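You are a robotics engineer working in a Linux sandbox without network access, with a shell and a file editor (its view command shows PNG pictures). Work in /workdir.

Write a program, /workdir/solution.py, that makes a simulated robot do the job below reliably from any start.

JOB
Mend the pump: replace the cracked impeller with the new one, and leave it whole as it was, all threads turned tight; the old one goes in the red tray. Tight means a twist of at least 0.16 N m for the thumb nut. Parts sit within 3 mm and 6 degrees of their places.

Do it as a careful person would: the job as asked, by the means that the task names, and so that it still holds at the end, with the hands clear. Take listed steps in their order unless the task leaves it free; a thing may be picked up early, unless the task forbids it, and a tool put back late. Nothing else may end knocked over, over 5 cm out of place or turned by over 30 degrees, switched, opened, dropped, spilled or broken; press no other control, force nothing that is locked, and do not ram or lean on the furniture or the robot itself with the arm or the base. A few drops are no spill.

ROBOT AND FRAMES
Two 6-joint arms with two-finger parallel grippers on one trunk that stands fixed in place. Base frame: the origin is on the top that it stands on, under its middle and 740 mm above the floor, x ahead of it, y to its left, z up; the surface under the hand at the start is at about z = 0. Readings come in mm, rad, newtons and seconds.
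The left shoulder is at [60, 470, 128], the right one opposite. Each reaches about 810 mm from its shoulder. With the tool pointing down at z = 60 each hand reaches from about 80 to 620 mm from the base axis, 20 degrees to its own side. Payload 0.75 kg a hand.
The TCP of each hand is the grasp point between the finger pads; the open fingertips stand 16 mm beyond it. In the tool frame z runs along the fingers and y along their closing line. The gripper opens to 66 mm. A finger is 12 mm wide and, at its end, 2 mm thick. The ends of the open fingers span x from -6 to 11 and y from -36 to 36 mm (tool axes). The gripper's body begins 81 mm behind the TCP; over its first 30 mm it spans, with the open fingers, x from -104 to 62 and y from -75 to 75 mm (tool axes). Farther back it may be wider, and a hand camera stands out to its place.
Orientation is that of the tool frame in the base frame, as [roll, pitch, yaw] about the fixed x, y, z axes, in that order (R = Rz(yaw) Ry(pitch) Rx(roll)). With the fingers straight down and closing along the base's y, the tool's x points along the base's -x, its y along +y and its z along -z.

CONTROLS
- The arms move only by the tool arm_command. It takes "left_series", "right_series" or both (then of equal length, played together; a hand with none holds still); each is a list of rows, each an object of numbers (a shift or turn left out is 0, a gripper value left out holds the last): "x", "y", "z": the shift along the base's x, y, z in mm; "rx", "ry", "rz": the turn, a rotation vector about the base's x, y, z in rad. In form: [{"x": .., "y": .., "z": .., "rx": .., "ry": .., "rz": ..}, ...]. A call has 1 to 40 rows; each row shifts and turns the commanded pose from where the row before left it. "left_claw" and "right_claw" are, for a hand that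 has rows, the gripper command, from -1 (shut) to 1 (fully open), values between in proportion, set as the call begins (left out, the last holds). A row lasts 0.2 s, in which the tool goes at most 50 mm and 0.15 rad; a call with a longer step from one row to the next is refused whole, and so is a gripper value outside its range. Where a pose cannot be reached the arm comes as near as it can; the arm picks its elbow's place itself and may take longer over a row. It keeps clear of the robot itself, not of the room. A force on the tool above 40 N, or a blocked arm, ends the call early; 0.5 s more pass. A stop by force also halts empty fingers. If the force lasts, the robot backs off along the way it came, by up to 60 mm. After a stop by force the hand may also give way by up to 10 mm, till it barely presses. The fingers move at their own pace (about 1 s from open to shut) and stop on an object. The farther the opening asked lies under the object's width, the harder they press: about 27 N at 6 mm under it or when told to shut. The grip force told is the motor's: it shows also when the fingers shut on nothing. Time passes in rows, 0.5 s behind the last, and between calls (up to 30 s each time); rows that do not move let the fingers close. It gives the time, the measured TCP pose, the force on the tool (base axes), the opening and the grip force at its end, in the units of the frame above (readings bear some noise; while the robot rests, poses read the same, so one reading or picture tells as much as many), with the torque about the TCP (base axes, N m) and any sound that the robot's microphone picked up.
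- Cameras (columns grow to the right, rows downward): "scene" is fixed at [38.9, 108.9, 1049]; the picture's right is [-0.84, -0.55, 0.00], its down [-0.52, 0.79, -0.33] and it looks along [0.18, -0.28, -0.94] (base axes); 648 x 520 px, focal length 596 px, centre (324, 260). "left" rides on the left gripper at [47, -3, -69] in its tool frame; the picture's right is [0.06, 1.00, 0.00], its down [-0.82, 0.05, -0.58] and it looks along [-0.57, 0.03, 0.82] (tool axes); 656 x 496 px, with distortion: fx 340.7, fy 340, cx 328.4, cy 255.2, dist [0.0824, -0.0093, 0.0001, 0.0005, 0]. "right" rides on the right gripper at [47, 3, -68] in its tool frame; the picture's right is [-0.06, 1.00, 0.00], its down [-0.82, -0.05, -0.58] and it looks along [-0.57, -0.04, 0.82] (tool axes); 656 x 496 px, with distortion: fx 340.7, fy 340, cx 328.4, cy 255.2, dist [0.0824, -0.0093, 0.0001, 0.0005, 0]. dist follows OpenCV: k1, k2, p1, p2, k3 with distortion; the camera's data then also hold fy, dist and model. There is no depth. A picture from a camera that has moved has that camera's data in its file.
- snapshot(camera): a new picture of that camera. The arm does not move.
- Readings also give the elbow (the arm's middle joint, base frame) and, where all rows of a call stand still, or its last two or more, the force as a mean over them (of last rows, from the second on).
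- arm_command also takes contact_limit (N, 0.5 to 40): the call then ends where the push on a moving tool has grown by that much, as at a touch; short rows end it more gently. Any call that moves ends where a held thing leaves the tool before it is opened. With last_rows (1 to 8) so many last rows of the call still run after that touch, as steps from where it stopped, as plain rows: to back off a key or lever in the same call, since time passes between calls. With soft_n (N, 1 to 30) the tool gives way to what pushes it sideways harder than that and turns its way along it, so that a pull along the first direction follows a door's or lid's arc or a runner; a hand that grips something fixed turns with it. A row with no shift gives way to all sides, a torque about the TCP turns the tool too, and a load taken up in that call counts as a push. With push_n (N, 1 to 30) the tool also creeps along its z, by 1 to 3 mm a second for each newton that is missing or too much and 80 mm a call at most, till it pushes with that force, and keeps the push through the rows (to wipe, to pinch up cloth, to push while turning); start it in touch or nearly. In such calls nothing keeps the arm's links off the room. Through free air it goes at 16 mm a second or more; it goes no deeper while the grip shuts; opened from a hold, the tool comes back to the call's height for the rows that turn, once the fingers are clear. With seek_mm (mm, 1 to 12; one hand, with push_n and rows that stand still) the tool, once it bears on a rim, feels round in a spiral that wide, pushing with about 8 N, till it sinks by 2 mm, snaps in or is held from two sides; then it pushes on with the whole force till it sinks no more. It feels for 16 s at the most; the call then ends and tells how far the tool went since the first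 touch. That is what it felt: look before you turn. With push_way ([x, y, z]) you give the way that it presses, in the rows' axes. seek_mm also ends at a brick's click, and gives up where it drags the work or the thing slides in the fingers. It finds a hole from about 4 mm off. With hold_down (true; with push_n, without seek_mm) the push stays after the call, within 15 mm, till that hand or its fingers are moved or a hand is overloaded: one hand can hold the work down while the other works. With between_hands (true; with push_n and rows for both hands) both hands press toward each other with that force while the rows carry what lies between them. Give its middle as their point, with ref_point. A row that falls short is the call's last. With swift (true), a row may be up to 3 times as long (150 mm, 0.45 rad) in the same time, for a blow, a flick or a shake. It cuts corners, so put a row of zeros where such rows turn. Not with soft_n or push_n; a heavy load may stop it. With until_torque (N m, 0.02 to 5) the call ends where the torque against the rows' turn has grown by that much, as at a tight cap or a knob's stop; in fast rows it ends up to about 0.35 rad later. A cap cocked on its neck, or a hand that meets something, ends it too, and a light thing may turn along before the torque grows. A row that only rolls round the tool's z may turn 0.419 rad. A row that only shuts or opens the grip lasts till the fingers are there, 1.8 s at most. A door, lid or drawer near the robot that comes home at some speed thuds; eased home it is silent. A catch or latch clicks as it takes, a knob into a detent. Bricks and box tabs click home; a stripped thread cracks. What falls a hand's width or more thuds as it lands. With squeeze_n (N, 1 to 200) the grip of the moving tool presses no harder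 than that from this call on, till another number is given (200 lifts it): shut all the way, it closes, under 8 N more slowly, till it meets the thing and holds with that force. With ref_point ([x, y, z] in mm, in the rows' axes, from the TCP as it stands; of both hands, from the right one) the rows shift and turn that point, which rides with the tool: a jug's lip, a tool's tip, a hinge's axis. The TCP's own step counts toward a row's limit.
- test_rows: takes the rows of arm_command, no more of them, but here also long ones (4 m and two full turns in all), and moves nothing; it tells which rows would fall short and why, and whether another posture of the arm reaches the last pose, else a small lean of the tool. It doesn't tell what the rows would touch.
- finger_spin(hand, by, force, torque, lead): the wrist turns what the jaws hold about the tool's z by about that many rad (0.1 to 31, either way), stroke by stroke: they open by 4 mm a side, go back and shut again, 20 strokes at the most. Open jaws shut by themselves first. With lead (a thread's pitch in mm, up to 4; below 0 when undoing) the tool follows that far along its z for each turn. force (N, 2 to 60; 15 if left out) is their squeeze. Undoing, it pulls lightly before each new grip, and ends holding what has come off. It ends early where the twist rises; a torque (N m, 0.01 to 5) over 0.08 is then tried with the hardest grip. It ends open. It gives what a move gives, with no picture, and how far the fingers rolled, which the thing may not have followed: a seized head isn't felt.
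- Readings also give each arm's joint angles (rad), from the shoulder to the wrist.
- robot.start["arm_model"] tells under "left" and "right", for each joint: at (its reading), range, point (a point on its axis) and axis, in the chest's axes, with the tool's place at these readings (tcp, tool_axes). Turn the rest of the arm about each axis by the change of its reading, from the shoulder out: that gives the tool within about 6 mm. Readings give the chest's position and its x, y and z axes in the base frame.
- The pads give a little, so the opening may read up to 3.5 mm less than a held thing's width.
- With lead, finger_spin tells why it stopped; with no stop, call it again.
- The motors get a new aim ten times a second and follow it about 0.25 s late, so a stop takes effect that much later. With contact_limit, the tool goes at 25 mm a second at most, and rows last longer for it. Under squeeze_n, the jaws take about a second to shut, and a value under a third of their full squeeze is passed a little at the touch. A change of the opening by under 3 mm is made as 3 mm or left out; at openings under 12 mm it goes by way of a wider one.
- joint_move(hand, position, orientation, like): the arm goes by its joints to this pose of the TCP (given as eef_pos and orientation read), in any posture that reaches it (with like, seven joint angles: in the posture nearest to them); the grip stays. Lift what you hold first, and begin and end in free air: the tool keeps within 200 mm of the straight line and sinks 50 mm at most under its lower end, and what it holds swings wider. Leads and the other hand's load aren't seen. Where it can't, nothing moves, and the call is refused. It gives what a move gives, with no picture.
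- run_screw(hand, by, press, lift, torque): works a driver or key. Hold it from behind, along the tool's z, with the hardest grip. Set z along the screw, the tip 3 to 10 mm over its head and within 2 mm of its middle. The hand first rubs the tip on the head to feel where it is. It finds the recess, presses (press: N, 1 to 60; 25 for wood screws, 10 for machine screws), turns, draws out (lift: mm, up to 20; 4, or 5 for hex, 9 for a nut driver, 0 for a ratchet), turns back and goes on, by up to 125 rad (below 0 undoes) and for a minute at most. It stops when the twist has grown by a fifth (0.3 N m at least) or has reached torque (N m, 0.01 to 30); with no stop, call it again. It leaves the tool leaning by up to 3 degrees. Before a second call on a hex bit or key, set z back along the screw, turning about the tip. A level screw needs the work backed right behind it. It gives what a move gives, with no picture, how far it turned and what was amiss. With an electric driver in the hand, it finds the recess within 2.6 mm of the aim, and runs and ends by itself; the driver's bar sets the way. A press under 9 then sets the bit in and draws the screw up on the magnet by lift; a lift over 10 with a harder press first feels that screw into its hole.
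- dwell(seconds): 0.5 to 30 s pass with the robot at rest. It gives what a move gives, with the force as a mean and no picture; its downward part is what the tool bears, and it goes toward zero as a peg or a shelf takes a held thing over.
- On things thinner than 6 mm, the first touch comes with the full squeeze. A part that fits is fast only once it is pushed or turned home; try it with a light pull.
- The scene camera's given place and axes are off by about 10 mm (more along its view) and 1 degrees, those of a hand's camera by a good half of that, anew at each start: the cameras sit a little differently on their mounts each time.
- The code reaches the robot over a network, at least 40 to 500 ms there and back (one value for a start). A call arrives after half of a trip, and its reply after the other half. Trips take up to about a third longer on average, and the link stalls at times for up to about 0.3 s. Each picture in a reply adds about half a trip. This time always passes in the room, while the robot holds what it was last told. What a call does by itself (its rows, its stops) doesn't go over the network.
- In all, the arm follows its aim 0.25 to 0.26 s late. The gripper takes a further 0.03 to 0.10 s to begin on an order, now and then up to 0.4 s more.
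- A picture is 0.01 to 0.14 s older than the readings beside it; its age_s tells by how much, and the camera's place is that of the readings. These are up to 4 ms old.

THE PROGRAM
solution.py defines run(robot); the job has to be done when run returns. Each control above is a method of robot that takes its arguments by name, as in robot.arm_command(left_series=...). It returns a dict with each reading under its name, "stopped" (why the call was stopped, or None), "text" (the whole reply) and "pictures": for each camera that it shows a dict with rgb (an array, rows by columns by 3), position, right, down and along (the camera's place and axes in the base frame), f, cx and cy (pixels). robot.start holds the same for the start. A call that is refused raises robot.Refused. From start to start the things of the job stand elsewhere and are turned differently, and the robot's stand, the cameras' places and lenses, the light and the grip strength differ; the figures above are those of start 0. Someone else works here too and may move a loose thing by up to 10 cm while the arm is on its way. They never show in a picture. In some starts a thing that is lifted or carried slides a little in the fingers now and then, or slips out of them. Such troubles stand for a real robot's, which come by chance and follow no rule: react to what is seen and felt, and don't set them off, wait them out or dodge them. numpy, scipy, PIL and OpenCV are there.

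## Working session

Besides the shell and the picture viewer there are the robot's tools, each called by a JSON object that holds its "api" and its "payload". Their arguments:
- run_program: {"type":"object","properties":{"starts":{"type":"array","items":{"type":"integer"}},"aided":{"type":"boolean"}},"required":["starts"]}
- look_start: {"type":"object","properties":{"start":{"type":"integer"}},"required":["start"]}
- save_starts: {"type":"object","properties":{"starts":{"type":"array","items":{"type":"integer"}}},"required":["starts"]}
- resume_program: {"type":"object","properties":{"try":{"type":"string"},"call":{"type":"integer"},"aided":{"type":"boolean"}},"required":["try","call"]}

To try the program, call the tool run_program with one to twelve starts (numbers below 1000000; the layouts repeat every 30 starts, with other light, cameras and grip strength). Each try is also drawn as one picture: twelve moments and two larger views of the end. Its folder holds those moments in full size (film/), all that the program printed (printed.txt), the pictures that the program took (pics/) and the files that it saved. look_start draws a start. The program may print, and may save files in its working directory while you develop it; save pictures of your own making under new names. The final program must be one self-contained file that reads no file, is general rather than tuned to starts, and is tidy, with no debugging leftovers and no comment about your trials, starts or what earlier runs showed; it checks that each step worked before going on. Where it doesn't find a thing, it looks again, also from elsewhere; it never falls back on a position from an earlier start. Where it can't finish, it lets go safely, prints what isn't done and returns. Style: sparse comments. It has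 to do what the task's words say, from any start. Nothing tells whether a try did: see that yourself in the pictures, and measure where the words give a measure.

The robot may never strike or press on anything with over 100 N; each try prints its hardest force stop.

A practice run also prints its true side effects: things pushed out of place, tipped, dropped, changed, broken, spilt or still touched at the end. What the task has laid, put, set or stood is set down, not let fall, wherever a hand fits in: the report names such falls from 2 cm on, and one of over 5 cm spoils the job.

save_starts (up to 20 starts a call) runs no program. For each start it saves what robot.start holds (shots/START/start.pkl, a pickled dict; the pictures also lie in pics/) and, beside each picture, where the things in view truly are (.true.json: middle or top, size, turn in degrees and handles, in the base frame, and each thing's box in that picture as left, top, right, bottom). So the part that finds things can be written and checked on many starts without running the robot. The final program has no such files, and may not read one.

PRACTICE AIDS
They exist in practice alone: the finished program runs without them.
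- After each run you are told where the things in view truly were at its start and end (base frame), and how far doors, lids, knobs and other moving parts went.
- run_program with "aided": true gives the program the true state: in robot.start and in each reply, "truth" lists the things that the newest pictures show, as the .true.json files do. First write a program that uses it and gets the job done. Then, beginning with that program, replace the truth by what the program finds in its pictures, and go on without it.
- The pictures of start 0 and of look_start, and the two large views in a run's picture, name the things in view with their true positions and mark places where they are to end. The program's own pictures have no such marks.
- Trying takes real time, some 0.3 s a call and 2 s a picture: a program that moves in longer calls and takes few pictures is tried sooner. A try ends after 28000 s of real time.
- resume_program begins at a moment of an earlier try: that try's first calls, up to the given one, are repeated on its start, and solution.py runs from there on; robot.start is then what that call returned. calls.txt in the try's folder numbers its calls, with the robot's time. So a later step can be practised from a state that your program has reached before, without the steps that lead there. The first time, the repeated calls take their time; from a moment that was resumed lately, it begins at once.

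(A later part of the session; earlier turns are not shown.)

```bash
cd /workdir; cat dev/src/b_vision.py
```

```text
# ---------------------------------------------------------------- vision

CELL = 4.
GRID = np.stack(np.meshgrid(np.arange(-120, 560, CELL), np.arange(-520, 520, CELL), indexing='ij'), -1)


def hidden(shape, eye, points, margin):
    out = np.zeros(len(points), bool)
    for solid in shape:
        if solid.hides:
            rate = (points - eye) @ solid.normals.T
            t = (solid.depths - margin - solid.normals @ eye) / np.where(abs(rate) < 1e-9, 1e-9, rate)
            out |= np.where(rate < 0, t, 0).max(1) < np.where(rate >= 0, t, 1).min(1).clip(max=1)
    return out


class Picture:
    """A camera picture. pose places the camera; screen holds what blocks its view, in camera axes."""

    def __init__(self, data):
        self.rgb = np.ascontiguousarray(data['rgb'][:, :, :3])
        self.size = np.array(self.rgb.shape[1::-1])
        self.focal = np.array([data['f'], data.get('fy', data['f'])])
        self.centre = np.array([data['cx'], data['cy']]) - .5
        self.dist = np.array(data.get('dist', np.zeros(5)), float)
        axes = np.column_stack([data['right'], data['down'], data['along']])
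        self.pose = pose(data['position'], Rotation.from_matrix(axes).as_matrix())
        self.tone = np.log(cv2.GaussianBlur(self.rgb.astype(np.float32), (0, 0), .7) + 40)
        self.screen = []
        self.maps = {}

    def project(self, points):
        z = np.maximum(points[..., 2], 1.)
        x, y = points[..., 0] / z, points[..., 1] / z
        k1, k2, p1, p2, k3 = self.dist
        r = np.minimum(x * x + y * y, 2.5)
        g = 1 + r * (k1 + r * (k2 + r * k3))
        return np.stack([x * g + 2 * p1 * x * y + p2 * (r + 2 * x * x),
                         y * g + p1 * (r + 2 * y * y) + 2 * p2 * x * y], -1) * self.focal + self.centre

    def shows(self, points, uv):
        return (points[..., 2] > 15) & (uv > 3).all(-1) & (uv < self.size - 4).all(-1)

    def rays(self, uv):
        flat = (np.asarray(uv, float).reshape(-1, 1, 2) - self.centre) / self.focal
        flat = cv2.undistortPoints(flat, np.eye(3), self.dist).reshape(-1, 2)
        return np.c_[flat, np.ones(len(flat))]

    def ground(self, uv, z):
        rays, eye = self.rays(uv) @ self.pose[:3, :3].T, self.pose[:3, 3]
        return eye + rays * (z - eye[2]) / np.minimum(rays[:, 2:], -.05)

    @staticmethod
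    def sample(image, uv, how=cv2.INTER_LINEAR):
        return cv2.remap(image, uv.astype(np.float32), None, how, borderMode=cv2.BORDER_REPLICATE)

    @cached_property
    def slopes(self):
        gx, gy = (cv2.Sobel(self.tone, cv2.CV_32F, *d, scale=.125) for d in ((1, 0), (0, 1)))
        best = (gx * gx + gy * gy).argmax(2)[..., None]
        return np.take_along_axis(gx, best, 2)[..., 0], np.take_along_axis(gy, best, 2)[..., 0]

    @cached_property
    def colours(self):
        """Masks by colour, with the pale table as white."""
        log = np.log(cv2.GaussianBlur(self.rgb.astype(np.float32), (0, 0), 1) + 6)
        light = log.mean(2)
        paleness = light - 3 * np.maximum(np.ptp(log, axis=2) - .3, 0)
        r, g, b = np.moveaxis(log - np.median(log[paleness >= np.percentile(paleness, 70)], axis=0), 2, 0)
        light, hue = (r + g + b) / 3, np.hypot(r - g, g - b)
        smooth = cv2.blur(np.hypot(*self.slopes), (3, 3)) < .022
        masks = dict(red=(r - g > .5) & (r - g > 2 * (g - b)) & (light > -1.7),
                     brown=(r - g > .15) & (g - b > .15) & (r - g < 2 * (g - b)) & (light < -.25),
                     blue=(b - r > .11) & (g - r > .01) & (b - g > .01) & ((light > -.9) | (b - r > .45)),
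                     green=(g - r > .25) & (g - b > .2),
                     black=(light < -.65) & (hue < .3),
                     table=(hue < .13) & (light > -.85) & smooth)
        return {name: mask.astype(np.uint8) for name, mask in masks.items()}

    def silhouette(self, shape):
        mask = np.zeros(self.rgb.shape[:2], np.uint8)
        for solid in shape:
            points = np.r_[solid.corners, solid.corners[solid.edges[:, :2]].mean(1)]
            cv2.fillConvexPoly(mask, cv2.convexHull(self.project(points).astype(np.int32)), 1)
        return mask

    @property
    def unscreened(self):
        return cv2.erode(1 - self.silhouette(self.screen), np.ones((9, 9), np.uint8))

    def plan(self, colour, z=0.):
        """Seen from above: which cells of the grid are in view, and which of them have this colour."""
        points = apply(inv(self.pose), np.dstack([GRID, np.full(GRID.shape[:2], z)]))
        uv = self.project(points)
        seen = self.shows(points, uv) & (self.sample(self.unscreened, uv, cv2.INTER_NEAREST) > 0)
        seen &= np.hypot(points[..., 0], points[..., 1]) < 1.4 * points[..., 2]
        return seen, seen & (self.sample(self.colours[colour] * np.float32(1), uv) > .6)

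    def blobs(self, colour, z, least, most):
        """Places of the patches of one colour whose area, in mm2 across the line of sight, is in range."""
        mask = cv2.morphologyEx(self.colours[colour] & self.unscreened, cv2.MORPH_CLOSE, np.ones((3, 3), np.uint8))
        count, _, stats, middles = cv2.connectedComponentsWithStats(mask)
        if count < 2:
            return []
        places = self.ground(middles[1:], z)
        local = apply(inv(self.pose), places)
        areas = stats[1:, cv2.CC_STAT_AREA] * local[:, 2] ** 3 / np.linalg.norm(local, axis=1) / self.focal.prod()
        return list(places[(areas > least) & (areas < most) & (stats[1:, cv2.CC_STAT_AREA] > 12)])

    def share(self, colour, shape, T):
        """How much of a shape's silhouette has this colour."""
        mask = self.silhouette(moved(shape, inv(self.pose) @ T)) & self.unscreened
        return (mask & self.colours[colour]).sum() / max(mask.sum(), 1)

    def clutter(self, points, shape):
        """The shares of these points that are seen against something other than table or shape, and unseen."""
        known = cv2.dilate(self.silhouette(moved(shape, inv(self.pose))), np.ones((15, 15), np.uint8))
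        points = apply(inv(self.pose), points)[None]
        uv = self.project(points)
        seen = self.shows(points, uv) & (self.sample(self.unscreened & ~known, uv, cv2.INTER_NEAREST) > 0)
        return np.mean(seen & (self.sample(self.colours['table'], uv, cv2.INTER_NEAREST) == 0)), np.mean(~seen)

    def outline(self, shape, T, spacing=4.):
        """Visible edge points of a shape at T (camera axes): points, pixels, outward normals, contrast signs."""
        eye, rows = inv(T)[:3, 3], []
        for solid in (solid for solid in shape if len(solid.edges)):
            front = solid.normals @ eye > solid.depths
            a, b = front[solid.edges[:, 2]], front[solid.edges[:, 3]]
            keep = (a != b) | (a & b & (solid.edges[:, 4] > 0))
            edges, rim = solid.edges[keep], (a != b)[keep]
            uv = self.project(apply(T, solid.corners))
            lengths = np.minimum(np.linalg.norm(uv[edges[:, 0]] - uv[edges[:, 1]], axis=1), 800)
            n = np.diff(np.floor(np.r_[0, np.cumsum(lengths)] / spacing + .5)).astype(int)
            e = np.repeat(np.arange(len(edges)), n)
            t = (np.arange(len(e)) - np.repeat(np.cumsum(n) - n, n) + .5) / n[e]
            A, B = solid.corners[edges[e, 0]], solid.corners[edges[e, 1]]
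            rows.append(np.c_[A + (B - A) * t[:, None], B - A,
                              solid.normals[edges[e, 2]] + solid.normals[edges[e, 3]], rim[e] * solid.dark])
        rows = np.concatenate(rows)
        local = apply(T, rows[:, :3])
        rows = rows[self.shows(local, self.project(local)) & ~hidden(self.screen, np.zeros(3), local, -.5)]
        rows = rows[~hidden(shape, eye, rows[:, :3], .25)]
        uv = self.project(apply(T, rows[:, :3]))
        along = unit(self.project(apply(T, rows[:, :3] + .2 * unit(rows[:, 3:6]))) - uv)
        normals = along[:, ::-1] * [1, -1]
        outward = self.project(apply(T, rows[:, :3] + .2 * rows[:, 6:9])) - uv
        return rows[:, :3], uv, normals * np.where((outward * normals).sum(1) < 0, -1, 1)[:, None], rows[:, 9]

    def edges_across(self, uv, normals, dark, reach):
        """Offsets and weights of the strongest few edges along each normal."""
        d = np.arange(-reach - 1, reach + 1.01, .5)
        line, along = uv[:, None] + d[:, None] * normals[:, None], (normals[:, ::-1] * [-1, 1])[:, None]
        profile = sum(self.sample(self.tone, line + k * along) for k in (-1.3, 0, 1.3)) / 3
        change = profile[:, 2:] - profile[:, :-2]
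        light = change.mean(2)
        strength = np.hypot(light, 1.5 * np.linalg.norm(change - light[..., None], axis=2))
        strength[dark[:, None] * light < 0] = 0
        a, b, c = strength[:, :-2], strength[:, 1:-1], strength[:, 2:]
        peaks = np.where((b > a) & (b >= c) & (b > .012), b, 0)
        offsets = np.where(peaks > 0, d[2:-2] + .25 * (a - c) / np.minimum(a - 2 * b + c, -1e-9), 0)
        best = np.argsort(-peaks, 1)[:, :4]
        peaks = np.take_along_axis(peaks, best, 1)
        weights = peaks ** 2 / (peaks ** 2 + .04 ** 2) * np.sqrt(peaks / np.maximum(peaks[:, :1], 1e-9))
        return np.take_along_axis(offsets, best, 1), weights

    def fit(self, shape, T, spread, pivot, reaches=(10, 6, 4, 3)):
        """Refine T to the edges; spread is how far it may shift and turn in the axes of pivot.

        Returns the share of the outline that found an edge, and the pose.
        """
        start, back, x = inv(self.pose) @ T @ pivot, inv(pivot), np.zeros(6)
        stiffness, probes = 1 / np.array(spread, float) ** 2, np.diag([.05, .05, .05, 1e-3, 1e-3, 1e-3])

        def placed(x):
            return start @ pose(x[:3], turn(x[3:])) @ back

        for reach in reaches:
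            points, uv, normals, dark = self.outline(shape, placed(x))
            if len(points) < 12:
                return 0., T
            offsets, weights = self.edges_across(uv, normals, dark, reach)
            x0 = x
            J = np.column_stack([((self.project(apply(placed(x0 + h), points)) - uv) * normals).sum(1) / h.sum()
                                 for h in probes])
            for width in np.geomspace(.45 * reach, max(.15 * reach, .6), 8):
                misses = offsets - (J @ (x - x0))[:, None]
                votes = weights * np.exp(-.5 * (misses / width) ** 2)
                total = votes.sum(1)
                trust, miss = total / (total + .15) / (6 * width ** 2), (votes * misses).sum(1) / (total + 1e-9)
                x = x + np.linalg.solve(J.T @ (J * trust[:, None]) + np.diag(stiffness),
                                        J.T @ (trust * miss) - stiffness * x)
        return float(np.mean(total > .25)), self.pose @ placed(x)

    def edge_maps(self, cell):
        if cell not in self.maps:
            gx, gy = self.slopes
            size = np.hypot(gx, gy) + 1e-6
            strength, (w, h), maps = size ** 2 / (size ** 2 + .025 ** 2), self.size // cell, []
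            for a in np.arange(16) * np.pi / 8:
                match = np.maximum((gx * np.cos(a) + gy * np.sin(a)) / size, 0).astype(np.float32)
                edge = cv2.dilate(strength * cv2.pow(match, 8), np.ones((cell + 1, cell + 1), np.uint8))
                edge = cv2.resize(edge[:h * cell, :w * cell], (w, h), interpolation=cv2.INTER_AREA)
                maps.append(cv2.GaussianBlur(edge, (0, 0), .7))
            maps += [np.maximum(maps[k], maps[k + 8]) for k in range(8)]
            self.maps[cell] = np.array([m - .6 * cv2.blur(m, (9, 9)) for m in maps])
        return self.maps[cell]

    def seek(self, shape, guesses, radius, count, cell=2, level=False):
        """Slide each guess over the picture by up to radius pixels; returns the best few poses.

        level: slide it at its own height rather than across the line of sight.
        """
        n, found = int(radius / cell), []
        maps = np.pad(self.edge_maps(cell), ((0, 0), (n + 1, n + 1), (n + 1, n + 1)))
        for T in guesses:
            points, uv, normals, dark = self.outline(shape, inv(self.pose) @ T, 2.5 * cell)
            if len(points) < 12:
                continue
            way = np.round(np.arctan2(normals[:, 1], normals[:, 0]) * 8 / np.pi).astype(int)
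            way = np.where(dark > 0, way % 16, np.where(dark < 0, (way + 8) % 16, 16 + way % 8))
            score = np.zeros((2 * n + 1, 2 * n + 1), np.float32)
            for k, (u, v) in zip(way, ((uv + .5) / cell).astype(int) + 1):
                score += maps[k, v:v + 2 * n + 1, u:u + 2 * n + 1]
            middle = apply(T, points.mean(0))
            local = apply(inv(self.pose), middle)
            for _ in range(2):
                v, u = np.unravel_index(score.argmax(), score.shape)
                there = self.project(local) + (np.array([u, v]) - n) * cell
                there = self.ground(there, middle[2])[0] if level else apply(self.pose, self.rays(there)[0] * local[2])
                found.append((score[v, u] / (len(way) + 20), pose(there - middle) @ T))
                score[max(v - 3, 0):v + 4, max(u - 3, 0):u + 4] = -1
        return [T for _, T in sorted(found, key=lambda f: -f[0])[:count]]

    def best(self, shape, guesses, spread, pivot, reaches=(10, 6, 4, 3)):
        fits = [self.fit(shape, T, spread, pivot, reaches) for T in guesses]
        return max(fits, key=lambda f: f[0], default=(0., None))

    def tray(self):
        """Where the red tray is, if enough of it is in view: a red rectangle of its size with none around."""
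        seen, red = self.plan('red', 10.)
        cells, best = np.moveaxis(np.mgrid[-30:31, -30:31], 0, -1) * CELL, (1.3, None)

        def mean(image, mask):
            return cv2.filter2D(np.float32(image), -1, np.float32(mask / mask.sum()), borderType=cv2.BORDER_CONSTANT)

        for angle in np.radians(np.arange(0, 180, 10)):
            beyond = (abs(cells @ rz(angle)[:2, :2]) - TRAY / 2).max(2)
            inside, band = beyond < -3, (beyond > 3) & (beyond < 18)
            score = sum(mean(np.where(good, 1, -2 * seen), mask) / (.85 * mean(seen, mask) + .15)
                        for good, mask in ((red, inside), (seen & ~red, band)))
            score *= (mean(red, inside) > .4) & (mean(seen, band) > .4)
            at = np.unravel_index(score.argmax(), score.shape)
            if score[at] > best[0]:
                best = score[at], pose([*GRID[at], 0], rz(angle))
        return best[1]
```

```bash
cd /workdir; cat dev/src/c_arm.py
```

```text
# ---------------------------------------------------------------- arms

JOINTS = [0, 1, 3, 4, 5, 6]
SHOULDER, ROLL = 1, 5
SAG = np.radians([0, -.55, -.3, 0, -.1, 0])
FRICTION = np.radians([.17, 1.1, .55, .38, .38, .28])
SCATTER = np.radians([.07, .15, .17, .2, .13, .15])
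ROLL_LIMIT = 2.8
STRETCH = 575.
PAD = np.array([0., 0., 10.])


def tool_pose(reply, side):
    return pose(reply[side + '_eef_pos'], Rotation.from_euler('xyz', reply[side + '_orientation']).as_matrix())


class Arm:
    """One arm, steered in joint space with its sag, friction and reading errors allowed for."""

    def __init__(self, robot, side):
        start, model = robot.start, robot.start['arm_model'][side]
        chest = pose(start['chest position'], np.transpose(start['chest axes']))
        self.robot, self.side = robot, side
        self.signs = np.r_[np.ones(5), -np.sign(np.dot(model['axis'][-1], model['tool_axes'][2]))]
        self.zero, self.limits = np.array(model['at'])[JOINTS] * self.signs, np.array(model['range'])[JOINTS]
        self.points = apply(chest, np.array(model['point'])[JOINTS])
        self.axes = unit(np.array(model['axis'])[JOINTS] @ chest[:3, :3].T) * self.signs[:, None]
        self.home = chest @ pose(model['tcp'], Rotation.from_matrix(np.transpose(model['tool_axes'])).as_matrix())
        self.shoulder = self.points[SHOULDER]
        self.wrist = apply(inv(self.home), self.points[4])
        self.offset, self.shift, self.sights = np.zeros(6), np.zeros(3), []
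        self.lag = np.c_[SAG, FRICTION]
        self.doubt = np.array([np.diag([.3 * f, .2 * f]) ** 2 for f in FRICTION])
        self.read(start)
        self.aim = self.q.copy()
        self.camera = inv(tool_pose(start, side)) @ Picture(start['pictures'][side]).pose
        self.part = self.hold = None
        self.resting = self.adrift = False

    def fk(self, q):
        T, axes, points = np.eye(4), np.zeros((6, 3)), np.zeros((6, 3))
        for i, R in enumerate(turn(self.axes * (q - self.zero)[:, None])):
            axes[i], points[i] = T[:3, :3] @ self.axes[i], apply(T, self.points[i])
            T = T @ pose(self.points[i] - R @ self.points[i], R)
        T = T @ self.home
        return T, np.r_[np.cross(axes, T[:3, 3] - points).T, axes.T]

    def at(self, q=None):
        return pose(self.shift) @ self.fk((self.q if q is None else q) + self.offset)[0]

    def jacobian(self, q, point):
        T, J = self.fk(q + self.offset)
        J[:3] += np.cross(J[3:].T, T[:3, :3] @ point).T
        return J

    def ik(self, T, q):
        weight = np.array([1, 1, 1, 200, 200, 200.])
        for _ in range(40):
            F, J = self.fk(q + self.offset)
            miss, J = gap(T, pose(self.shift) @ F) * weight, J * weight[:, None]
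            d = np.linalg.solve(J.T @ J + 4 * np.eye(6), J.T @ miss)
            q = q + d * min(1, .3 / max(abs(d).max(), 1e-9))
            if abs(d).max() < 1e-5:
                break
        if np.linalg.norm(miss) > 1 or (q < self.limits[:, 0] + .04).any() or (q > self.limits[:, 1] - .04).any():
            raise Trouble(f'the {self.side} hand cannot reach {np.round(T[:3, 3])}')
        return q

    def read(self, reply):
        q = np.array(reply[self.side + '_joint angles'])[JOINTS] * self.signs
        T, J = self.fk(q)
        weight = np.array([1, 1, 1, 300, 300, 300.])
        J, miss = J * weight[:, None], gap(tool_pose(reply, self.side), T) * weight
        self.q = q + np.linalg.solve(J.T @ J + 1e4 * np.eye(6), J.T @ miss)
        self.opening, self.push = reply[self.side + '_opening'], reply[self.side + '_wrist_force'][2]
        self.twist = reply[self.side + '_torque'][2]

    def heading(self, p):
        return np.arctan2(*(p - self.shoulder)[1::-1])

    def distance(self, p):
        return np.hypot(*(p - self.shoulder)[:2])

    def roll_of(self, T):
        return wrap(yaw(T @ pose(R=DOWN)) - self.heading(T[:3, 3]))

    def facing(self, p, roll=0., lean=0.):
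        """The tool at p, pointing down but for an outward lean."""
        return pose(p, rz(self.heading(np.array(p))) @ turn([0, -lean, 0]) @ rz(roll) @ DOWN)

    def lean_for(self, T):
        outward = np.cross(unit((T[:3, 3] - self.shoulder) * [1, 1, 0]), UP)
        for lean in np.arange(0, .9, .02):
            leaning = pose(T[:3, 3], turn(outward * lean) @ T[:3, :3])
            if np.linalg.norm(apply(leaning, self.wrist) - self.shift - self.shoulder) < STRETCH:
                break
        return lean, leaning

    def within_reach(self, T):
        return self.lean_for(T)[1]

    def send(self, aims, **options):
        rows, last = [], self.aim
        for aim in aims:
            d = gap(self.fk(aim)[0], self.fk(last)[0])
            most = .41 if abs(aim - last)[:ROLL].max() < 1e-9 else .147
            n = int(max(np.linalg.norm(d[:3]) / 49, np.linalg.norm(d[3:]) / most)) + 1
            rows += [dict(zip(('x', 'y', 'z', 'rx', 'ry', 'rz'), (d / n).tolist()))] * n
            last = aim
        for i in range(0, len(rows), 40):
            reply = self.robot.arm_command(**{self.side + '_series': rows[i:i + 40]}, **options)
            if reply['stopped']:
                break
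        self.read(reply)
        self.aim, self.resting = last.copy(), False
        if reply['stopped'] or 'out of reach' in reply['text']:
            self.aim, self.adrift = self.q.copy(), True
            raise Trouble(f'the {self.side} arm was stopped')

    def follow(self, path, free=True, rest=0, **options):
        """Go through joint poses, leading each joint by its friction; free moves refine that lead."""
        path = np.r_[[self.q], path]
        steps, sag, friction = np.diff(path, axis=0), *self.lag.T
        way = np.zeros_like(steps)
        for j in range(6):
            side, k = np.clip((self.aim - self.q - sag)[j] / friction[j], -1, 1), 0
            while k < len(steps):
                end = k + 1
                while end < len(steps) and steps[end, j] * steps[k, j] >= 0 and (steps[k, j] or not steps[end, j]):
                    end += 1
                run = steps[k:end, j].sum()
                side = np.sign(run) if abs(run) > .4 * SCATTER[j] else side
                way[k:end, j], k = side, end
        aims = list(path[1:] + sag + way * friction)
        self.send(aims + aims[-1:] * rest, **options)
        free = free and not self.adrift and abs(self.push) < 5
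        for j in np.flatnonzero(free * (abs(way[-1]) == 1) * (abs(self.q - path[0]) > 2 * SCATTER)):
            self.doubt[j, 0, 0] += (.03 * FRICTION[j] * (1 + 8 * abs(self.q - path[0])[:3].sum())) ** 2
            h, miss = np.array([1, way[-1, j]]), path[-1, j] - self.q[j]
            gain = self.doubt[j] @ h / (h @ self.doubt[j] @ h + 2 * SCATTER[j] ** 2)
            self.lag[j] += gain * np.clip(miss, -3 * SCATTER[j], 3 * SCATTER[j])
            self.doubt[j] -= np.outer(gain, h @ self.doubt[j])

    def line(self, T, q, speed):
        start = self.at(q)
        d = gap(T, start)
        n = int(1.25 * max(np.linalg.norm(d[:3]) / (.2 * speed), np.linalg.norm(d[3:]) / .11)) + 2
        path = []
        for t in np.arange(1, n + 1) / n:
            t -= .6 * np.sin(2 * np.pi * t) / (2 * np.pi)
            q = self.ik(pose(start[:3, 3] + t * d[:3], turn(t * d[3:]) @ start[:3, :3]), q)
            path.append(q)
        return path

    def move(self, T, speed=60., **options):
        self.follow(self.line(T, self.q, speed), **options)

    def travel(self, T, height, **options):
        """Go up to that height, roll, cross over and come down to T."""
        here, path = self.at(), [self.q]
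        if here[2, 3] < height - 5:
            path += self.line(self.within_reach(raised(here, height - here[2, 3])), self.q, 140.)
        roll = self.roll_of(T) - self.roll_of(self.at(path[-1]))
        if abs(roll) > .5:
            n = int(abs(roll) / .38) + 1
            path += [path[-1] + np.eye(6)[ROLL] * roll * k / n for k in range(1, n + 1)]
        if T[2, 3] < height - 5:
            path += self.line(self.within_reach(raised(T, height - T[2, 3])), path[-1], 200.)
        self.follow(path[1:] + self.line(T, path[-1], 140.), rest=1, **options)

    def error(self, T, point=PAD):
        return gap(T @ pose(point), self.at() @ pose(point))

    def settle(self, T, point=PAD, side=.8, height=2., lean=.025, spin=.05, tries=8):
        """Correct the pose by small steps, each with the few joints that help most."""
        allowed, stuck = np.array([side, side, height, lean, lean, spin]), np.zeros(6)
        for _ in range(tries):
            miss = self.error(T, point) / allowed
            if np.hypot(*miss[:2]) < 1 and abs(miss[2:]).max() < 1:
                return
            J, plans = self.jacobian(self.q, point) / allowed[:, None], []
            for use in list(itertools.product((False, True), repeat=6))[1:]:
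                use, d = np.array(use), np.zeros(6)
                d[use] = np.linalg.lstsq(J[:, use], miss, rcond=None)[0]
                plans.append((((miss - J @ d) ** 2).sum() + .6 * ((J * SCATTER)[:, use] ** 2).sum(), d))
            start, d = self.q, min(plans, key=lambda plan: plan[0])[1]
            d += stuck * (stuck * d > 0)
            n = int(abs(d).max() / .014) + 1
            self.follow(start + d * np.arange(1, n + 1)[:, None] / n)
            stuck = .5 * d * (abs(self.q - start) < .3 * abs(d))

    def shoulder_turn(self, q, dz):
        return np.eye(6)[SHOULDER] * dz / self.jacobian(q, PAD)[2, SHOULDER]

    def dip(self, dz):
        """Sink or press by the shoulder alone, so that no other joint slips."""
        down = self.shoulder_turn(self.q, -dz)
        slack = self.q[SHOULDER] + self.lag[SHOULDER] @ [1, np.sign(down[SHOULDER])] - self.aim[SHOULDER]
        taut = self.aim + np.eye(6)[SHOULDER] * slack * (slack * down[SHOULDER] > 0)
        n = int(abs(dz) / 4) + 1
        self.send([taut + down * k / n for k in range(1, n + 1)])

    def poised(self, T, dz):
        """The pose from which a dip of dz ends at T."""
        q = self.ik(T, self.q)
        return self.at(q + self.shoulder_turn(q, dz))

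    def relax(self):
        self.send([self.q + self.lag[:, 0]])

    def jaws(self, width):
        return {self.side + '_claw': float(np.clip(width / 33 - 1, -1, 1))}

    def open_to(self, width):
        self.send([self.aim] * 4, **self.jaws(width))

    def roll_to(self, angle, pace=.41, wait=0, **options):
        n = int(abs(angle - self.aim[ROLL]) / pace) + 1
        step = np.eye(6)[ROLL] * (angle - self.aim[ROLL]) / n
        self.send([self.aim] * wait + [self.aim + k * step for k in range(1, n + 1)], **options)

    def jump(self, q):
        """Go to joint angles q; unlike rows, this leaves no doubt where the motors are aimed."""
        T, like = self.fk(q)[0], np.insert(q * self.signs, 2, 0)
        self.read(self.robot.joint_move(hand=self.side, position=T[:3, 3].tolist(), like=like.tolist(),
                                        orientation=Rotation.from_matrix(T[:3, :3]).as_euler('xyz').tolist()))
        self.aim, self.adrift = q.copy(), False

    def rest(self):
        if not self.resting:
            T = self.facing([self.shoulder[0] + 170, .94 * self.shoulder[1], 260])
            self.jump(self.ik(T, np.radians([10, -34, 115, 0, 100, 0])))
            self.resting = True

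    def picture(self):
        picture = Picture(self.robot.snapshot(camera=self.side)['pictures'][self.side])
        picture.joints = self.q
        return self.place(picture)

    def place(self, picture):
        picture.pose = self.at() @ self.camera
        picture.screen = moved(fingers(self.opening, 64.), inv(self.camera))
        if self.part:
            picture.screen += moved(self.part.shape, inv(self.camera) @ self.hold)
        return picture

    def calibrate(self, picture):
        """Find how the camera sits on the hand from the outline of the fingers."""
        tool, shape, picture.screen = self.at(), fingers(self.opening), []
        guesses = picture.seek(shape, [pose(picture.pose[:3, 2] * d) @ tool for d in (-12, -6, 0, 6, 12)], 50, 3)
        score, T = picture.best(shape, guesses, (8, 8, 8, .008, .008, .008), pose(), (16, 8, 4, 3))
        if score > .7:
            self.camera = inv(T) @ picture.pose
        self.place(picture)
        return score

    def learn(self, epoch, T):
        """Estimate the joints' reading errors: the pump, seen at T, stands level and still on the table."""
        if self.sights and abs(self.q - self.sights[-1][1]).max() < .04:
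            return
        self.sights = self.sights[-40:] + [(epoch, self.q, inv(self.at()) @ T)]
        for _ in range(3):
            H = np.eye(6) / np.radians(2.5) ** 2
            g, before = -H @ self.offset, None
            for epoch, q, seen in self.sights:
                T, J = self.at(q) @ seen, self.jacobian(q, seen[:3, 3])
                e = np.r_[T[:3, 3], -T[1, 2], T[0, 2], yaw(T)]
                terms = [(J[2:5], e[2:5], np.array([1.2, .006, .006]))]
                if before and before[0] == epoch:
                    change = np.r_[(e - before[2])[:2], wrap(e[5] - before[2][5])]
                    terms.append(((J - before[1])[[0, 1, 5]], change, np.array([1., 1., .006])))
                before = epoch, J, e
                for A, r, sigma in terms:
                    A, r = A / sigma[:, None], r / sigma
                    weight = 1 / (1 + r @ r / 30)
                    H, g = H + weight * A.T @ A, g - weight * A.T @ r
            self.offset = self.offset + np.linalg.solve(H, g)
```

```bash
cd /workdir; sed -n 1,340p dev/src/d_job.py
```

```text
# ---------------------------------------------------------------- the job

STILL = 1e-3
HOVER = 7.
TIGHT = .3
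NUT_STIFFNESS = .55


class Part:
    """A part of the pump. While fitted it stands rise mm over its seat; while loose it is at T."""

    def __init__(self, name, shape, colour, seat, pin, grip, width, fitted=True):
        self.name, self.shape, self.colour, self.seat = name, shape, colour, pose(seat)
        self.pin, self.grip, self.width = pin, grip, width
        corners = np.concatenate([solid.corners for solid in shape])
        self.height, self.radius = corners[:, 2].max(), np.hypot(*corners[:, :2].T).max()
        self.share = .1 if shape is COVER else .3
        self.fitted, self.rise, self.T, self.floor = fitted, 0., None, 0.


class Job:
    def __init__(self, robot):
        self.robot = robot
        self.arms = [Arm(robot, side) for side in ('left', 'right')]
        self.nuts = [Part('thumb nut', NUT, 'black', [x, 0, 78], STUD_TOP, 33, 25.3) for x in (-STUD_X, STUD_X)]
        self.cover = Part('cover', COVER, 'blue', [0, 0, 72], STUD_TOP, 57, 20.9)
        self.cap = Part('shaft cap', CAP, 'green', [0, 0, 89], SHAFT_TOP, 19, 13.6)
        self.old = Part('cracked impeller', IMPELLER, 'brown', [0, 0, 57.5], SHAFT_TOP, 35, 12.8)
        self.new = Part('new impeller', IMPELLER, 'blue', [0, 0, 57.5], SHAFT_TOP, 35, 12.8, fitted=False)
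        self.new.floor = TRAY_FLOOR
        self.parts = [*self.nuts, self.cover, self.cap, self.old, self.new]
        self.todo = [('take off', part) for part in (*self.nuts, self.cover, self.cap)] + [('discard', self.old)]
        self.todo += [('fit', part) for part in (self.new, self.cap, self.cover, *self.nuts)]
        self.pump = self.tray = self.spares = None
        self.free = np.zeros(GRID.shape[:2])
        self.scene_shift, self.epoch = np.zeros(3), 0

    # ---- looking

    def assembly(self, without=None):
        shape = list(PUMP)
        for part in [*self.nuts, self.cover] if self.cover.fitted else self.parts:
            if part.fitted and part is not without:
                shape += moved(part.shape, raised(part.seat, part.rise))
        return shape

    def top(self):
        return max(solid.corners[:, 2].max() for solid in self.assembly())

    def place(self, part):
        return self.pump @ raised(part.seat, part.rise) if part.fitted else part.T

    def scene(self):
        for arm in self.arms:
            arm.rest()
        picture = Picture(self.robot.snapshot(camera='scene')['pictures']['scene'])
        picture.pose = pose(self.scene_shift) @ picture.pose
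        return picture

    def chart(self, picture, weight):
        seen, table = picture.plan('table')
        self.free = np.clip(self.free + weight * np.where(table, 1, -1. * seen), -2, 2)

    def spot_pump(self, picture, places, radius):
        shape = self.assembly()
        for place in places:
            guesses = [pose([*place[:2], 0], rz(a)) for a in np.radians(np.arange(0, 360, 12))]
            guesses = picture.seek(shape, guesses, radius, 8, level=True)
            score, T = picture.best(shape, guesses, (10, 10, 10, .03, .03, .15), pose(UP * 60))
            if score > .35:
                score, T = picture.best(shape, [T, T @ pose(R=rz(np.pi))], (10, 10, 20, .04, .04, .15), pose(UP * 60))
            if score > .6 and abs(T[2, 3]) < 50 and tilt(T) < .2:
                return T

    def view(self, arm, p, height, roll=0.):
        """Take the hand camera to where it has a good view of p on the table."""
        T = arm.facing([*p[:2], height], roll) @ pose([.2 * height, 0, 0])
        T = pose(unit(T[:3, 3] * [1, 1, 0]) * max(140 - np.hypot(*T[:2, 3]), 0)) @ T
        arm.travel(arm.within_reach(T), min(height, self.cruise(arm)))

    def find_pump(self, arm):
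        """Look for the pump from high up, first where it is thought to be."""
        known = [] if self.pump is None else [self.pump[:3, 3]]
        for place in known + [(200, 0), (170, 140), (170, -140), (320, 0)]:
            self.view(arm, place, 250)
            picture = arm.picture()
            arm.calibrate(picture)
            around = picture.ground([(u, v) for v in (130, 270) for u in (330, 170, 490)], 60)
            T = self.spot_pump(picture, [place, *around], 110)
            if T is not None:
                self.epoch += 1
                self.pump = T
                return self.look(arm, picture=picture)
        raise Trouble('the pump is not to be seen')

    def survey(self):
        scene = self.scene()
        spotted = self.pump = self.spot_pump(scene, [(210, 10), (210, 150), (210, -150)], 130)
        known = None
        for arm in sorted(self.arms, key=lambda a: a.distance(spotted[:3, 3]) if spotted is not None else 0):
            arm.calibrate(arm.picture())
            self.clear_for(arm)
            pictures = [self.find_pump(arm)]
            for roll in (1.2, -1.2):
                self.view(arm, self.pump[:3, 3], 180, roll)
                picture = arm.picture()
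                arm.calibrate(picture)
                pictures.append(self.look(arm, picture=picture))
            if known is None:
                known = self.pump
            else:
                arm.shift = arm.shift + (known - self.pump)[:3, 3] * [1, 1, 0]
                self.pump = pose(arm.shift) @ self.pump
            for picture in pictures:
                picture.pose = arm.at(picture.joints) @ arm.camera
                self.chart(picture, .6)
        if spotted is not None:
            self.scene_shift = (known - spotted)[:3, 3]
            scene.pose = pose(self.scene_shift) @ scene.pose
        self.chart(scene, 1)
        self.tray = scene.tray()
        self.new.T = next(iter(self.match(scene, self.new, self.candidates(scene, self.new), 12)), None)

    def look(self, arm, focus=None, picture=None):
        """Measure the pump, and any part in the hand, with the hand camera."""
        picture = picture or arm.picture()
        if arm.part:
            self.check_hold(arm, picture)
        shape, pivot = self.assembly(), pose(UP * 80) if focus is None else raised(focus.seat, 15)
        for radius, turns, count in ((40, [0], 2), (200, np.arange(-.6, .61, .15), 6)):
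            guesses = picture.seek(shape, [self.pump @ pose(R=rz(a)) for a in turns], radius, count, level=count > 2)
            score, T = picture.best(shape, [self.pump] + guesses, (6, 6, 6, .04, .04, .1), pivot, (12, 8, 5, 3, 3))
            if score > .5:
                break
        else:
            raise Trouble('the pump is not where it was')
        seen = inv(arm.at()) @ T
        if len(arm.sights) < 3 or abs(T[2, 3]) < 5 and tilt(T) < .04:
            arm.learn(self.epoch, T)
        self.pump = arm.at() @ seen
        return arm.place(picture)

    def measure(self, picture, part, rises):
        """How high a part stands over its seat, or None if it is not on the pump."""
        guesses = [self.pump @ raised(part.seat, rise) for rise in rises]
        rest = blank(moved(self.assembly(part), inv(raised(part.seat, np.mean(rises)))))
        score, T = picture.best(part.shape + rest, guesses, (.6, .6, 3, .003, .003, .01), pose(), (8, 4, 3))
        if score > .5:
            return (inv(self.pump @ part.seat) @ T)[2, 3]

    def check_hold(self, arm, picture):
        """Measure how the held part sits between the fingers."""
        part, tool = arm.part, arm.at()
        if abs(arm.opening - part.width) > 4:
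            raise Trouble(f'the {part.name} is not in the fingers')
        picture.screen = moved(fingers(arm.opening, 64.), inv(arm.camera))
        pivot = inv(arm.hold) @ pose(PAD)
        spread = (3, .7, 3, .01, .01 if part is self.cap else .03, .03)
        score, T = picture.fit(part.shape, tool @ arm.hold, spread, pivot, (8, 5, 3, 3))
        if score < .7:
            guesses = [tool @ arm.hold @ pivot @ pose([x, 0, z], turn([0, a, 0])) @ inv(pivot)
                       for x in (-4, 0, 4) for z in (0, 5) for a in (-.2, 0, .2)]
            other = picture.best(part.shape, guesses, spread, pivot, (8, 5, 3, 3))
            if other[0] > score + .1:
                score, T = other
        if score > .5:
            arm.hold = inv(tool) @ T
        arm.place(picture)

    def match(self, picture, part, starts, radius):
        """Poses near these at which the picture shows the part standing, the best first."""
        turns = np.arange(-.6, .61, .15) if part is self.cover else [0]
        spread = (6, 6, 2.5, .008, .008, .1 if part is self.cover else STILL)
        others = [other.T for other in self.parts if other is not part and not other.fitted and other.T is not None]
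        fits = []
        for start in starts:
            guesses = picture.seek(part.shape, [start @ pose(R=rz(a)) for a in turns], radius, 2, level=True)
            for guess in [start] + guesses:
                score, T = picture.fit(part.shape, guess, spread, pose(UP * part.height / 2))
                share = picture.share(part.colour, part.shape, T)
                if score > .55 and share > part.share and all(apart(T, other) > 18 for other in others):
                    fits.append((score + share / 2, T))
        return [T for _, T in sorted(fits, key=lambda fit: -fit[0])]

    def candidates(self, picture, part):
        """Where patches of the part's colour are, the likeliest first."""
        area = part.radius * max(part.radius, part.height / 2)
        places = picture.blobs(part.colour, part.floor + part.height / 3, .6 * part.share * area, 8 * area)
        last = part.T if part.T is not None else pose([150, 0, 0])
        places = [pose([*p[:2], part.floor], rz(yaw(last))) for p in places if 20 < p[0] < 450 and abs(p[1]) < 430]
        places = [T for T in places if apart(T, self.pump) > 60]
        return sorted(places, key=lambda T: apart(T, last) / 1000 - picture.share(part.colour, part.shape, T))[:6]

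    def locate(self, arm, part):
        """Measure a loose part with the hand camera; returns the picture if it shows the part."""
        picture = arm.picture()
        found = (self.match(picture, part, [pose([*part.T[:2, 3], part.floor], rz(yaw(part.T)))], 60)
                 or self.match(picture, part, self.candidates(picture, part), 40))
        if found:
            part.T = found[0]
            return picture

    def search(self, arm, part):
        """Look for a loose part from higher up, then with the scene camera, then all over the table."""
        def seen_near(p):
            part.T = pose([*p[:2], part.floor], np.eye(3) if part.T is None else part.T[:3, :3])
            self.view(arm, p, 170)
            return self.locate(arm, part)

        if part.T is not None and seen_near(part.T[:3, 3]):
            return
        for T in self.candidates(self.scene(), part)[:3]:
            if arm.distance(T[:3, 3]) < 600 and seen_near(T[:3, 3]):
                return
        side = np.sign(arm.shoulder[1])
        for x, y in ((130, 260), (290, 260), (290, 110), (130, 110), (150, -30), (290, -30)):
            if seen_near([x, side * y]):
                return
        raise Trouble(f'the {part.name} is not to be seen')

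    def free_spot(self, arm, part):
        """A bare place on the table with room for the hand."""
        free = cv2.morphologyEx(np.uint8(self.free > 0), cv2.MORPH_CLOSE, np.ones((3, 3), np.uint8))
        room = cv2.distanceTransform(free, cv2.DIST_L2, 5) * CELL

        def far(T):
            return np.linalg.norm(GRID - T[:2, 3], axis=2)

        room = np.minimum.reduce([room, far(self.pump) - 90, far(pose()) - 95, GRID[..., 0] - 30] +
                                 [far(T) - 95 for T in (self.tray, self.new.T) if T is not None])
        room -= part.radius / 2
        for other in self.parts:
            if other is not part and not other.fitted and other.T is not None:
                room = np.minimum(room, far(other.T) - other.radius - part.radius)
        reach = far(pose(arm.shoulder))
        score = np.minimum(room, 55) - .06 * far(self.pump) - .15 * np.maximum(GRID[..., 0] - 300, 0)
        score[(reach < 200) | (reach > 510) | (room < 15)] = -np.inf
        if score.max() == -np.inf:
            raise Trouble(f'there is no room for the {part.name}')
        return pose([*GRID[np.unravel_index(score.argmax(), score.shape)], 0])

    # ---- handling

    def clear_for(self, arm):
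        for other in self.arms:
            if other is not arm:
                other.rest()

    def nearest(self, T):
        return min(self.arms, key=lambda arm: arm.distance(T[:3, 3]))

    def cruise(self, arm):
        return self.top() + 14 + (arm.part.grip if arm.part else 18)

    def grip_pose(self, arm, part, roll, lean=0.):
        return arm.facing(apply(self.place(part), UP * part.grip) - PAD, roll, lean) @ pose(-PAD)

    def cover_roll(self, arm, T, near):
        """The roll at which the fingers close along the cover's length."""
        roll = yaw(T) + np.pi / 2 - arm.heading(T[:3, 3])
        return near + wrap(2 * (roll - near)) / 2

    def holding(self, arm, T, roll=None):
        """The tool pose that stands the held part upright at T; given a roll, turned as that needs."""
        tool = pose(T[:3, 3], rz(yaw(T))) @ inv(arm.hold)
        if roll is None:
            return tool
        return pose(T[:3, 3], rz(yaw(T) + roll - arm.roll_of(tool))) @ inv(arm.hold)

    def sight(self, arm, part):
        """Measure the part that the hand is about to grip."""
        if not part.fitted:
            picture = self.locate(arm, part)
            if not picture:
                raise Trouble(f'the {part.name} is not where it was')
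            return picture
        picture = self.look(arm, part)
        rise = self.measure(picture, part, [part.rise])
        if rise is not None:
            part.rise += .6 * (rise - part.rise)
        return picture

    def roomy_roll(self, arm, picture, part):
        """The roll at which the fingers come down clear of whatever stands beside a round part."""
        points = np.array([(x, side * (arm.opening / 2 + y), 16 - back) for back in (0, 8, 16, 24) for side in (-1, 1)
                           for x in np.linspace(-4 - .36 * back, 10 + .2 * back, 4) for y in (0, 2 + .22 * back, 4 + .45 * back)])
        costs = {}
        for roll in (0, .4, -.4, .8, -.8, 1.2, -1.2, 1.57, -1.57):
            blocked, unseen = picture.clutter(apply(self.grip_pose(arm, part, roll), points), moved(part.shape, part.T))
            costs[roll] = blocked + .15 * unseen + .05 * abs(roll)
            if roll == 0 and blocked < .03:
                break
        return min(costs, key=costs.get)

    def approach(self, arm, part, roll=0., lean=0.):
        """Bring the open fingers round a part."""
        def goal():
            turned = self.cover_roll(arm, self.place(part), roll) if part is self.cover else roll
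            return self.grip_pose(arm, part, turned, lean)

        def above():
            return arm.within_reach(raised(goal(), 45 if part.fitted else 85 - part.grip / 2))

        arm.travel(above(), self.cruise(arm), **arm.jaws(part.width + 13))
        for again in range(3):
            picture = self.sight(arm, part)
            if not (part.fitted or part is self.cover or lean > .04 or roll):
                roll = self.roomy_roll(arm, picture, part)
            miss = arm.error(above())
            if np.hypot(*miss[:2]) < 12 and abs(miss[5]) < .3:
                break
            arm.travel(above(), 0)
        arm.move(raised(goal(), 24))
        arm.settle(raised(goal(), 24), side=2.5, height=5, tries=2)
        arm.move(goal(), 25, contact_limit=14)
        for _ in range(3):
            self.sight(arm, part)
            miss = arm.error(goal())
            if np.hypot(*miss[:2]) > 7:
                break
            arm.settle(goal(), side=1., lean=.02)
            if np.linalg.norm(miss[:3]) < 4:
                return arm.relax()
        raise Trouble(f'the hand does not get round the {part.name}')

    def grip(self, arm, part):
        arm.open_to(0)
        self.epoch += part.fitted
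        if abs(arm.opening - part.width) > 3:
            raise Trouble(f'the fingers missed the {part.name}')
        self.claim(arm, part)

    def claim(self, arm, part):
        T = self.place(part)
        hold = inv(arm.at()) @ pose(T[:3, 3], rz(yaw(T)))
        hold[:3, :3] = swing(hold[:3, 2], unit(hold[:3, 2] * [1, 0, 1])) @ hold[:3, :3]
        hold[1, 3] = 0
        arm.part, arm.hold = part, hold
```

```bash
cd /workdir; sed -n 340,670p dev/src/d_job.py
```

```text
        arm.part, arm.hold = part, hold

    def lift(self, arm, part):
        """Draw the gripped part straight up and make sure that it came, and nothing else."""
        gripped, fitted, part.T = arm.at(), part.fitted, self.place(part)
        rise = max(part.pin + HOVER - part.T[2, 3], 0) if fitted else 25
        part.fitted = False
        arm.move(raised(gripped, rise), 35, free=not fitted)
        if not fitted:
            return self.check_hold(arm, arm.picture())
        self.epoch += 1
        pump = self.pump
        if arm.push > -6.5:
            self.look(arm, part)
        if arm.push <= -6.5 or self.pump[2, 3] > 6:
            arm.move(gripped, 20, free=False)
            self.release(arm)
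            part.fitted, self.pump = True, pump
            raise Trouble(f'the pump comes up with the {part.name}')

    def reach_for(self, arm, part):
        """Grip a part in a way that suits its place on the pump."""
        hover = arm.facing([*self.pump[:2, 3], part.pin + HOVER + part.grip])
        roll, lean = 0., arm.lean_for(hover)[0] * (part not in (self.cover, *self.nuts))
        if part is self.cover and not part.fitted:
            turned = yaw(part.T) - arm.heading(part.T[:3, 3]) - yaw(self.pump) + arm.heading(self.pump[:3, 3])
            roll = wrap(self.cover_roll(arm, self.pump, 0.) + turned)
            roll -= np.pi * np.sign(roll) * (abs(roll) > 2.4)
        self.approach(arm, part, roll, lean)
        self.grip(arm, part)

    def take(self, arm, part):
        if arm.part is not part:
            (self.unscrew if part.fitted and part in self.nuts else self.reach_for)(arm, part)
            self.lift(arm, part)

    def release(self, arm):
        part, arm.part = arm.part, None
        part.T = arm.at() @ arm.hold
        arm.relax()
        arm.open_to(part.width + 13)

    def set_down(self, arm, spot):
        part = arm.part
        roll = np.clip(arm.q[ROLL], -1.6, 1.6) if part is self.cover else 0.
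        arm.travel(self.holding(arm, raised(spot, 22), roll), self.cruise(arm))
        self.check_hold(arm, arm.picture())
        arm.move(self.holding(arm, raised(spot, 8), roll))
        touch = arm.push + 3.5
        arm.move(self.holding(arm, raised(spot, -1), roll), 25, free=False)
        self.press(arm, touch, 4)
        self.release(arm)
        part.floor = spot[2, 3]
        arm.move(raised(arm.at(), 35))
        if not self.locate(arm, part):
            raise Trouble(f'the {part.name} does not stand where it was put')

    def park(self, arm):
        self.set_down(arm, self.free_spot(arm, arm.part))

    def find_tray(self, arm):
        side = np.sign(arm.shoulder[1])
        views = [(150, side * 220), (280, side * 220), (200, side * 90)]
        for view in views if self.tray is None else [self.tray[:2, 3]] + views:
            self.view(arm, view, 170)
            tray = arm.picture().tray()
            if tray is not None:
                self.tray = tray
                return
        raise Trouble('the red tray is not to be seen')

    def held_rise(self, arm):
        return (inv(self.pump @ arm.part.seat) @ arm.at() @ arm.hold)[2, 3]

    def insert(self, arm, part):
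        """Start the held part on its shaft or studs."""
        entry = part.pin - part.seat[2, 3]

        def goal(rise, aside=(0, 0, 0)):
            T = self.pump @ pose(aside) @ raised(part.seat, rise)
            return self.holding(arm, T, None if part is self.cover else 0.)

        arm.travel(arm.within_reach(goal(entry + 25)), self.cruise(arm))
        for aside in ((0, 0, 0), (0, 0, 0), (1.3, 0, 0), (-1.3, 0, 0), (0, 1.3, 0), (0, -1.3, 0)):
            for _ in range(4):
                self.look(arm, part)
                poised, tip = arm.poised(goal(entry, aside), HOVER), arm.hold[:3, 3]
                miss = arm.error(poised, tip)
                if np.hypot(*miss[:2]) < .9 and abs(miss[2]) < 3.5 and abs(miss[3:5]).max() < .025:
                    break
                if np.linalg.norm(miss[:3]) > 8:
                    arm.move(poised, 45)
                arm.settle(poised, tip, side=.7, height=3, lean=.02, spin=.01 if part is self.cover else .1)
            self.epoch += 1
            touch = max(arm.push, 0) + 7
            arm.dip(self.held_rise(arm) - entry + 2)
            for _ in range(8):
                if self.held_rise(arm) < entry - 5 or arm.push > touch:
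                    break
                arm.dip(3)
            self.look(arm, part)
            if self.held_rise(arm) < entry - 4:
                part.fitted, part.rise = True, self.held_rise(arm)
                return
            arm.move(goal(entry + HOVER + 3), 35, free=False)
        raise Trouble(f'the {part.name} does not go on')

    def press(self, arm, force, most):
        for _ in range(most):
            if arm.push > force:
                return
            arm.dip(np.clip((force + 1 - arm.push) / 1.6, 2, 5))

    def clicked_on(self, arm):
        """A light pull tells whether the cap holds."""
        height = arm.at()[2, 3]
        arm.relax()
        for _ in range(6):
            arm.dip(-1.5)
            if arm.push < -5 or arm.at()[2, 3] > height + 3.5:
                break
        return arm.push < -5

    def push_home(self, arm, part):
        if self.held_rise(arm) > 6:
            arm.move(raised(arm.at(), -self.held_rise(arm)), 25, free=False)
        self.press(arm, 15 if part is self.cap else 7, 8)
        if part is self.cap:
            holds = self.clicked_on(arm)
            self.press(arm, 12 if holds else 22, 10)
            if not holds:
                if not self.clicked_on(arm):
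                    self.release(arm)
                    raise Trouble('the cap does not click on')
                self.press(arm, 12, 10)
        elif self.held_rise(arm) > 4:
            part.rise = self.held_rise(arm)
            self.lift(arm, part)
            raise Trouble(f'the {part.name} sticks')
        part.rise = 0.
        self.release(arm)
        arm.move(raised(arm.at(), 25), 45)
        rise = self.measure(self.look(arm, part), part, [0, 3, 6, 9])
        part.rise = rise or 0.
        if rise is None or rise > 2.2:
            raise Trouble(f'the {part.name} is not on its seat')

    # ---- threads

    def sweep(self, arm, nut):
        """The range of roll for strokes; next to the trunk the hand's long side must not face it."""
        p = self.place(nut)[:3, 3]
        if np.hypot(*(p - arm.shift)[:2]) > 130:
            return -ROLL_LIMIT, ROLL_LIMIT
        inward = wrap(np.arctan2(-p[1], -p[0]) - arm.heading(p))
        return (inward + .7, ROLL_LIMIT) if inward < 0 else (-ROLL_LIMIT, inward - .7)

    def regrip(self, arm, nut, roll):
        arm.roll_to(roll, wait=2, **arm.jaws(nut.width + 10))
        self.epoch += 1
        self.sight(arm, nut)
        goal = self.grip_pose(arm, nut, arm.roll_of(arm.at()))
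        miss = arm.error(goal)
        if np.linalg.norm(miss[:3]) > 8:
            raise Trouble('the pump has moved under the hand')
        if np.hypot(*miss[:2]) > 1.5 or abs(miss[2]) > 2.5 or abs(miss[3:5]).max() > .04:
            arm.settle(goal, side=1., spin=.5)
            arm.relax()

    def stroke(self, arm, nut, to, **options):
        start = arm.q[ROLL]
        arm.roll_to(to, **options)
        if abs(arm.opening - nut.width) > 3:
            raise Trouble('the fingers lost the thumb nut')
        nut.rise = np.clip(nut.rise + (arm.q[ROLL] - start) / (2 * np.pi) * PITCH, 0, THREAD)

    def bear_down(self, arm):
        """Hold the pump to the table through the gripped nut, so that it does not turn along."""
        arm.open_to(0)
        self.press(arm, 11, 4)

    def unscrew(self, arm, nut):
        low, high = self.sweep(arm, nut)
        self.approach(arm, nut, low)
        if nut.rise < 1:
            self.bear_down(arm)
            self.stroke(arm, nut, low + 1., pace=.12)
            arm.relax()
        spare = 0.
        for _ in range(int(100 / (high - low))):
            spare += (high - arm.q[ROLL]) * (nut.rise > THREAD - .55)
            self.stroke(arm, nut, high, wait=2, **arm.jaws(nut.width - 7))
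            if spare > 5:
                gripped, spare = arm.at(), 0.
                arm.move(raised(gripped, 5), 20, free=False)
                rise = self.measure(self.look(arm, nut), nut, [THREAD, THREAD + 3, THREAD + 6])
                if rise is not None and rise > THREAD + 1.2:
                    nut.rise = rise
                    return self.claim(arm, nut)
                arm.move(gripped, 20, free=False)
                arm.relax()
            self.regrip(arm, nut, low)
        raise Trouble('the thumb nut does not come off')

    def tighten(self, arm, nut, low):
        """Turn on by short steps, feeling the twist; tells whether the nut got tight before the stroke's end."""
        self.bear_down(arm)
        while arm.aim[ROLL] > low + .1:
            step = .4 if arm.twist < .1 else np.clip((TIGHT + .03 - arm.twist) / NUT_STIFFNESS, .08, .25)
            self.stroke(arm, nut, max(arm.aim[ROLL] - step, low), pace=.2)
            if arm.twist > TIGHT:
                return True
            self.press(arm, 7, 2)
        arm.relax()
        return False

    def screw(self, arm, nut):
        """Run a nut down its stud and tighten it."""
        low, high = self.sweep(arm, nut)
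        for _ in range(int(110 / (high - low))):
            self.regrip(arm, nut, high)
            easy = (nut.rise - .7) / PITCH * 2 * np.pi
            if nut.rise > THREAD - .8:
                arm.open_to(0)
                self.press(arm, 6, 4)
                self.stroke(arm, nut, low)
                arm.relax()
            elif easy > .5:
                self.stroke(arm, nut, max(high - easy, low), wait=2, **arm.jaws(nut.width - 7))
            if easy < high - low - 2 and self.tighten(arm, nut, low):
                nut.rise = 0.
                return
        raise Trouble('the thumb nut does not get tight')

    # ---- steps

    def arm_for(self, action, part):
        for arm in self.arms:
            if arm.part is part:
                return arm
        if action == 'discard':
            return self.nearest(self.tray) if self.tray is not None else self.nearest(self.place(part))
        if part is self.new and not part.fitted:
            return self.nearest(part.T) if part.T is not None else self.arms[0]
        return self.nearest(self.pump @ part.seat)

    def take_off(self, arm, part):
        self.take(arm, part)
        self.park(arm)

    def discard(self, arm, part):
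        self.take(arm, part)
        self.find_tray(arm)
        self.set_down(arm, raised(self.tray, TRAY_FLOOR))

    def fit(self, arm, part):
        if not part.fitted:
            if part.T is None:
                self.search(arm, part)
            self.take(arm, part)
            self.insert(arm, part)
        elif part in self.nuts:
            self.approach(arm, part, self.sweep(arm, part)[1])
        else:
            self.reach_for(arm, part)
        if part not in self.nuts:
            return self.push_home(arm, part)
        if arm.part:
            self.press(arm, 6, 4)
            arm.part, part.rise = None, THREAD
            self.stroke(arm, part, self.sweep(arm, part)[0])
            arm.relax()
        self.screw(arm, part)
        arm.relax()
        arm.open_to(part.width + 10)
        arm.move(raised(arm.at(), 35), 45)
        rise = self.measure(self.look(arm, part), part, [0, 2, 4])
        if rise is None or rise > 1.5:
            part.rise = rise or 0.
            raise Trouble('the thumb nut is not down on the cover')

    def recover(self, arm, part):
        """After a trouble: get clear, then find the pump and the part anew."""
        if arm.part and (part.fitted or abs(arm.opening - part.width) > 4):
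            arm.part, part.T = None, arm.at() @ arm.hold
        arm.relax()
        if not arm.part:
            arm.open_to(max(part.width + 10, arm.opening))
        arm.move(arm.within_reach(raised(arm.at(), max(self.cruise(arm) - arm.at()[2, 3], 10))), 50, free=False)
        if arm.adrift:
            arm.jump(arm.q)
        if part.fitted or arm.part:
            self.find_pump(arm)
        else:
            self.search(arm, part)

    def perform(self, action, part):
        for tries_left in range(4, -1, -1):
            arm = self.arm_for(action, part)
            try:
                self.clear_for(arm)
                return getattr(self, action.replace(' ', '_'))(arm, part)
            except Trouble as trouble:
                if not tries_left:
                    raise
                print(f'Trying again: {trouble}.')
                self.recover(arm, part)

    def work(self):
        if self.pump is None:
            self.survey()
        while self.todo:
            self.perform(*self.todo[0])
            del self.todo[0]
        for arm in self.arms:
            arm.rest()


def run(robot):
    job = Job(robot)
    try:
        job.work()
    except (Trouble, robot.Refused) as trouble:
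        print(f'Stopped: {trouble}. Not done:', ', '.join(f'{action} the {part.name}' for action, part in job.todo))
```

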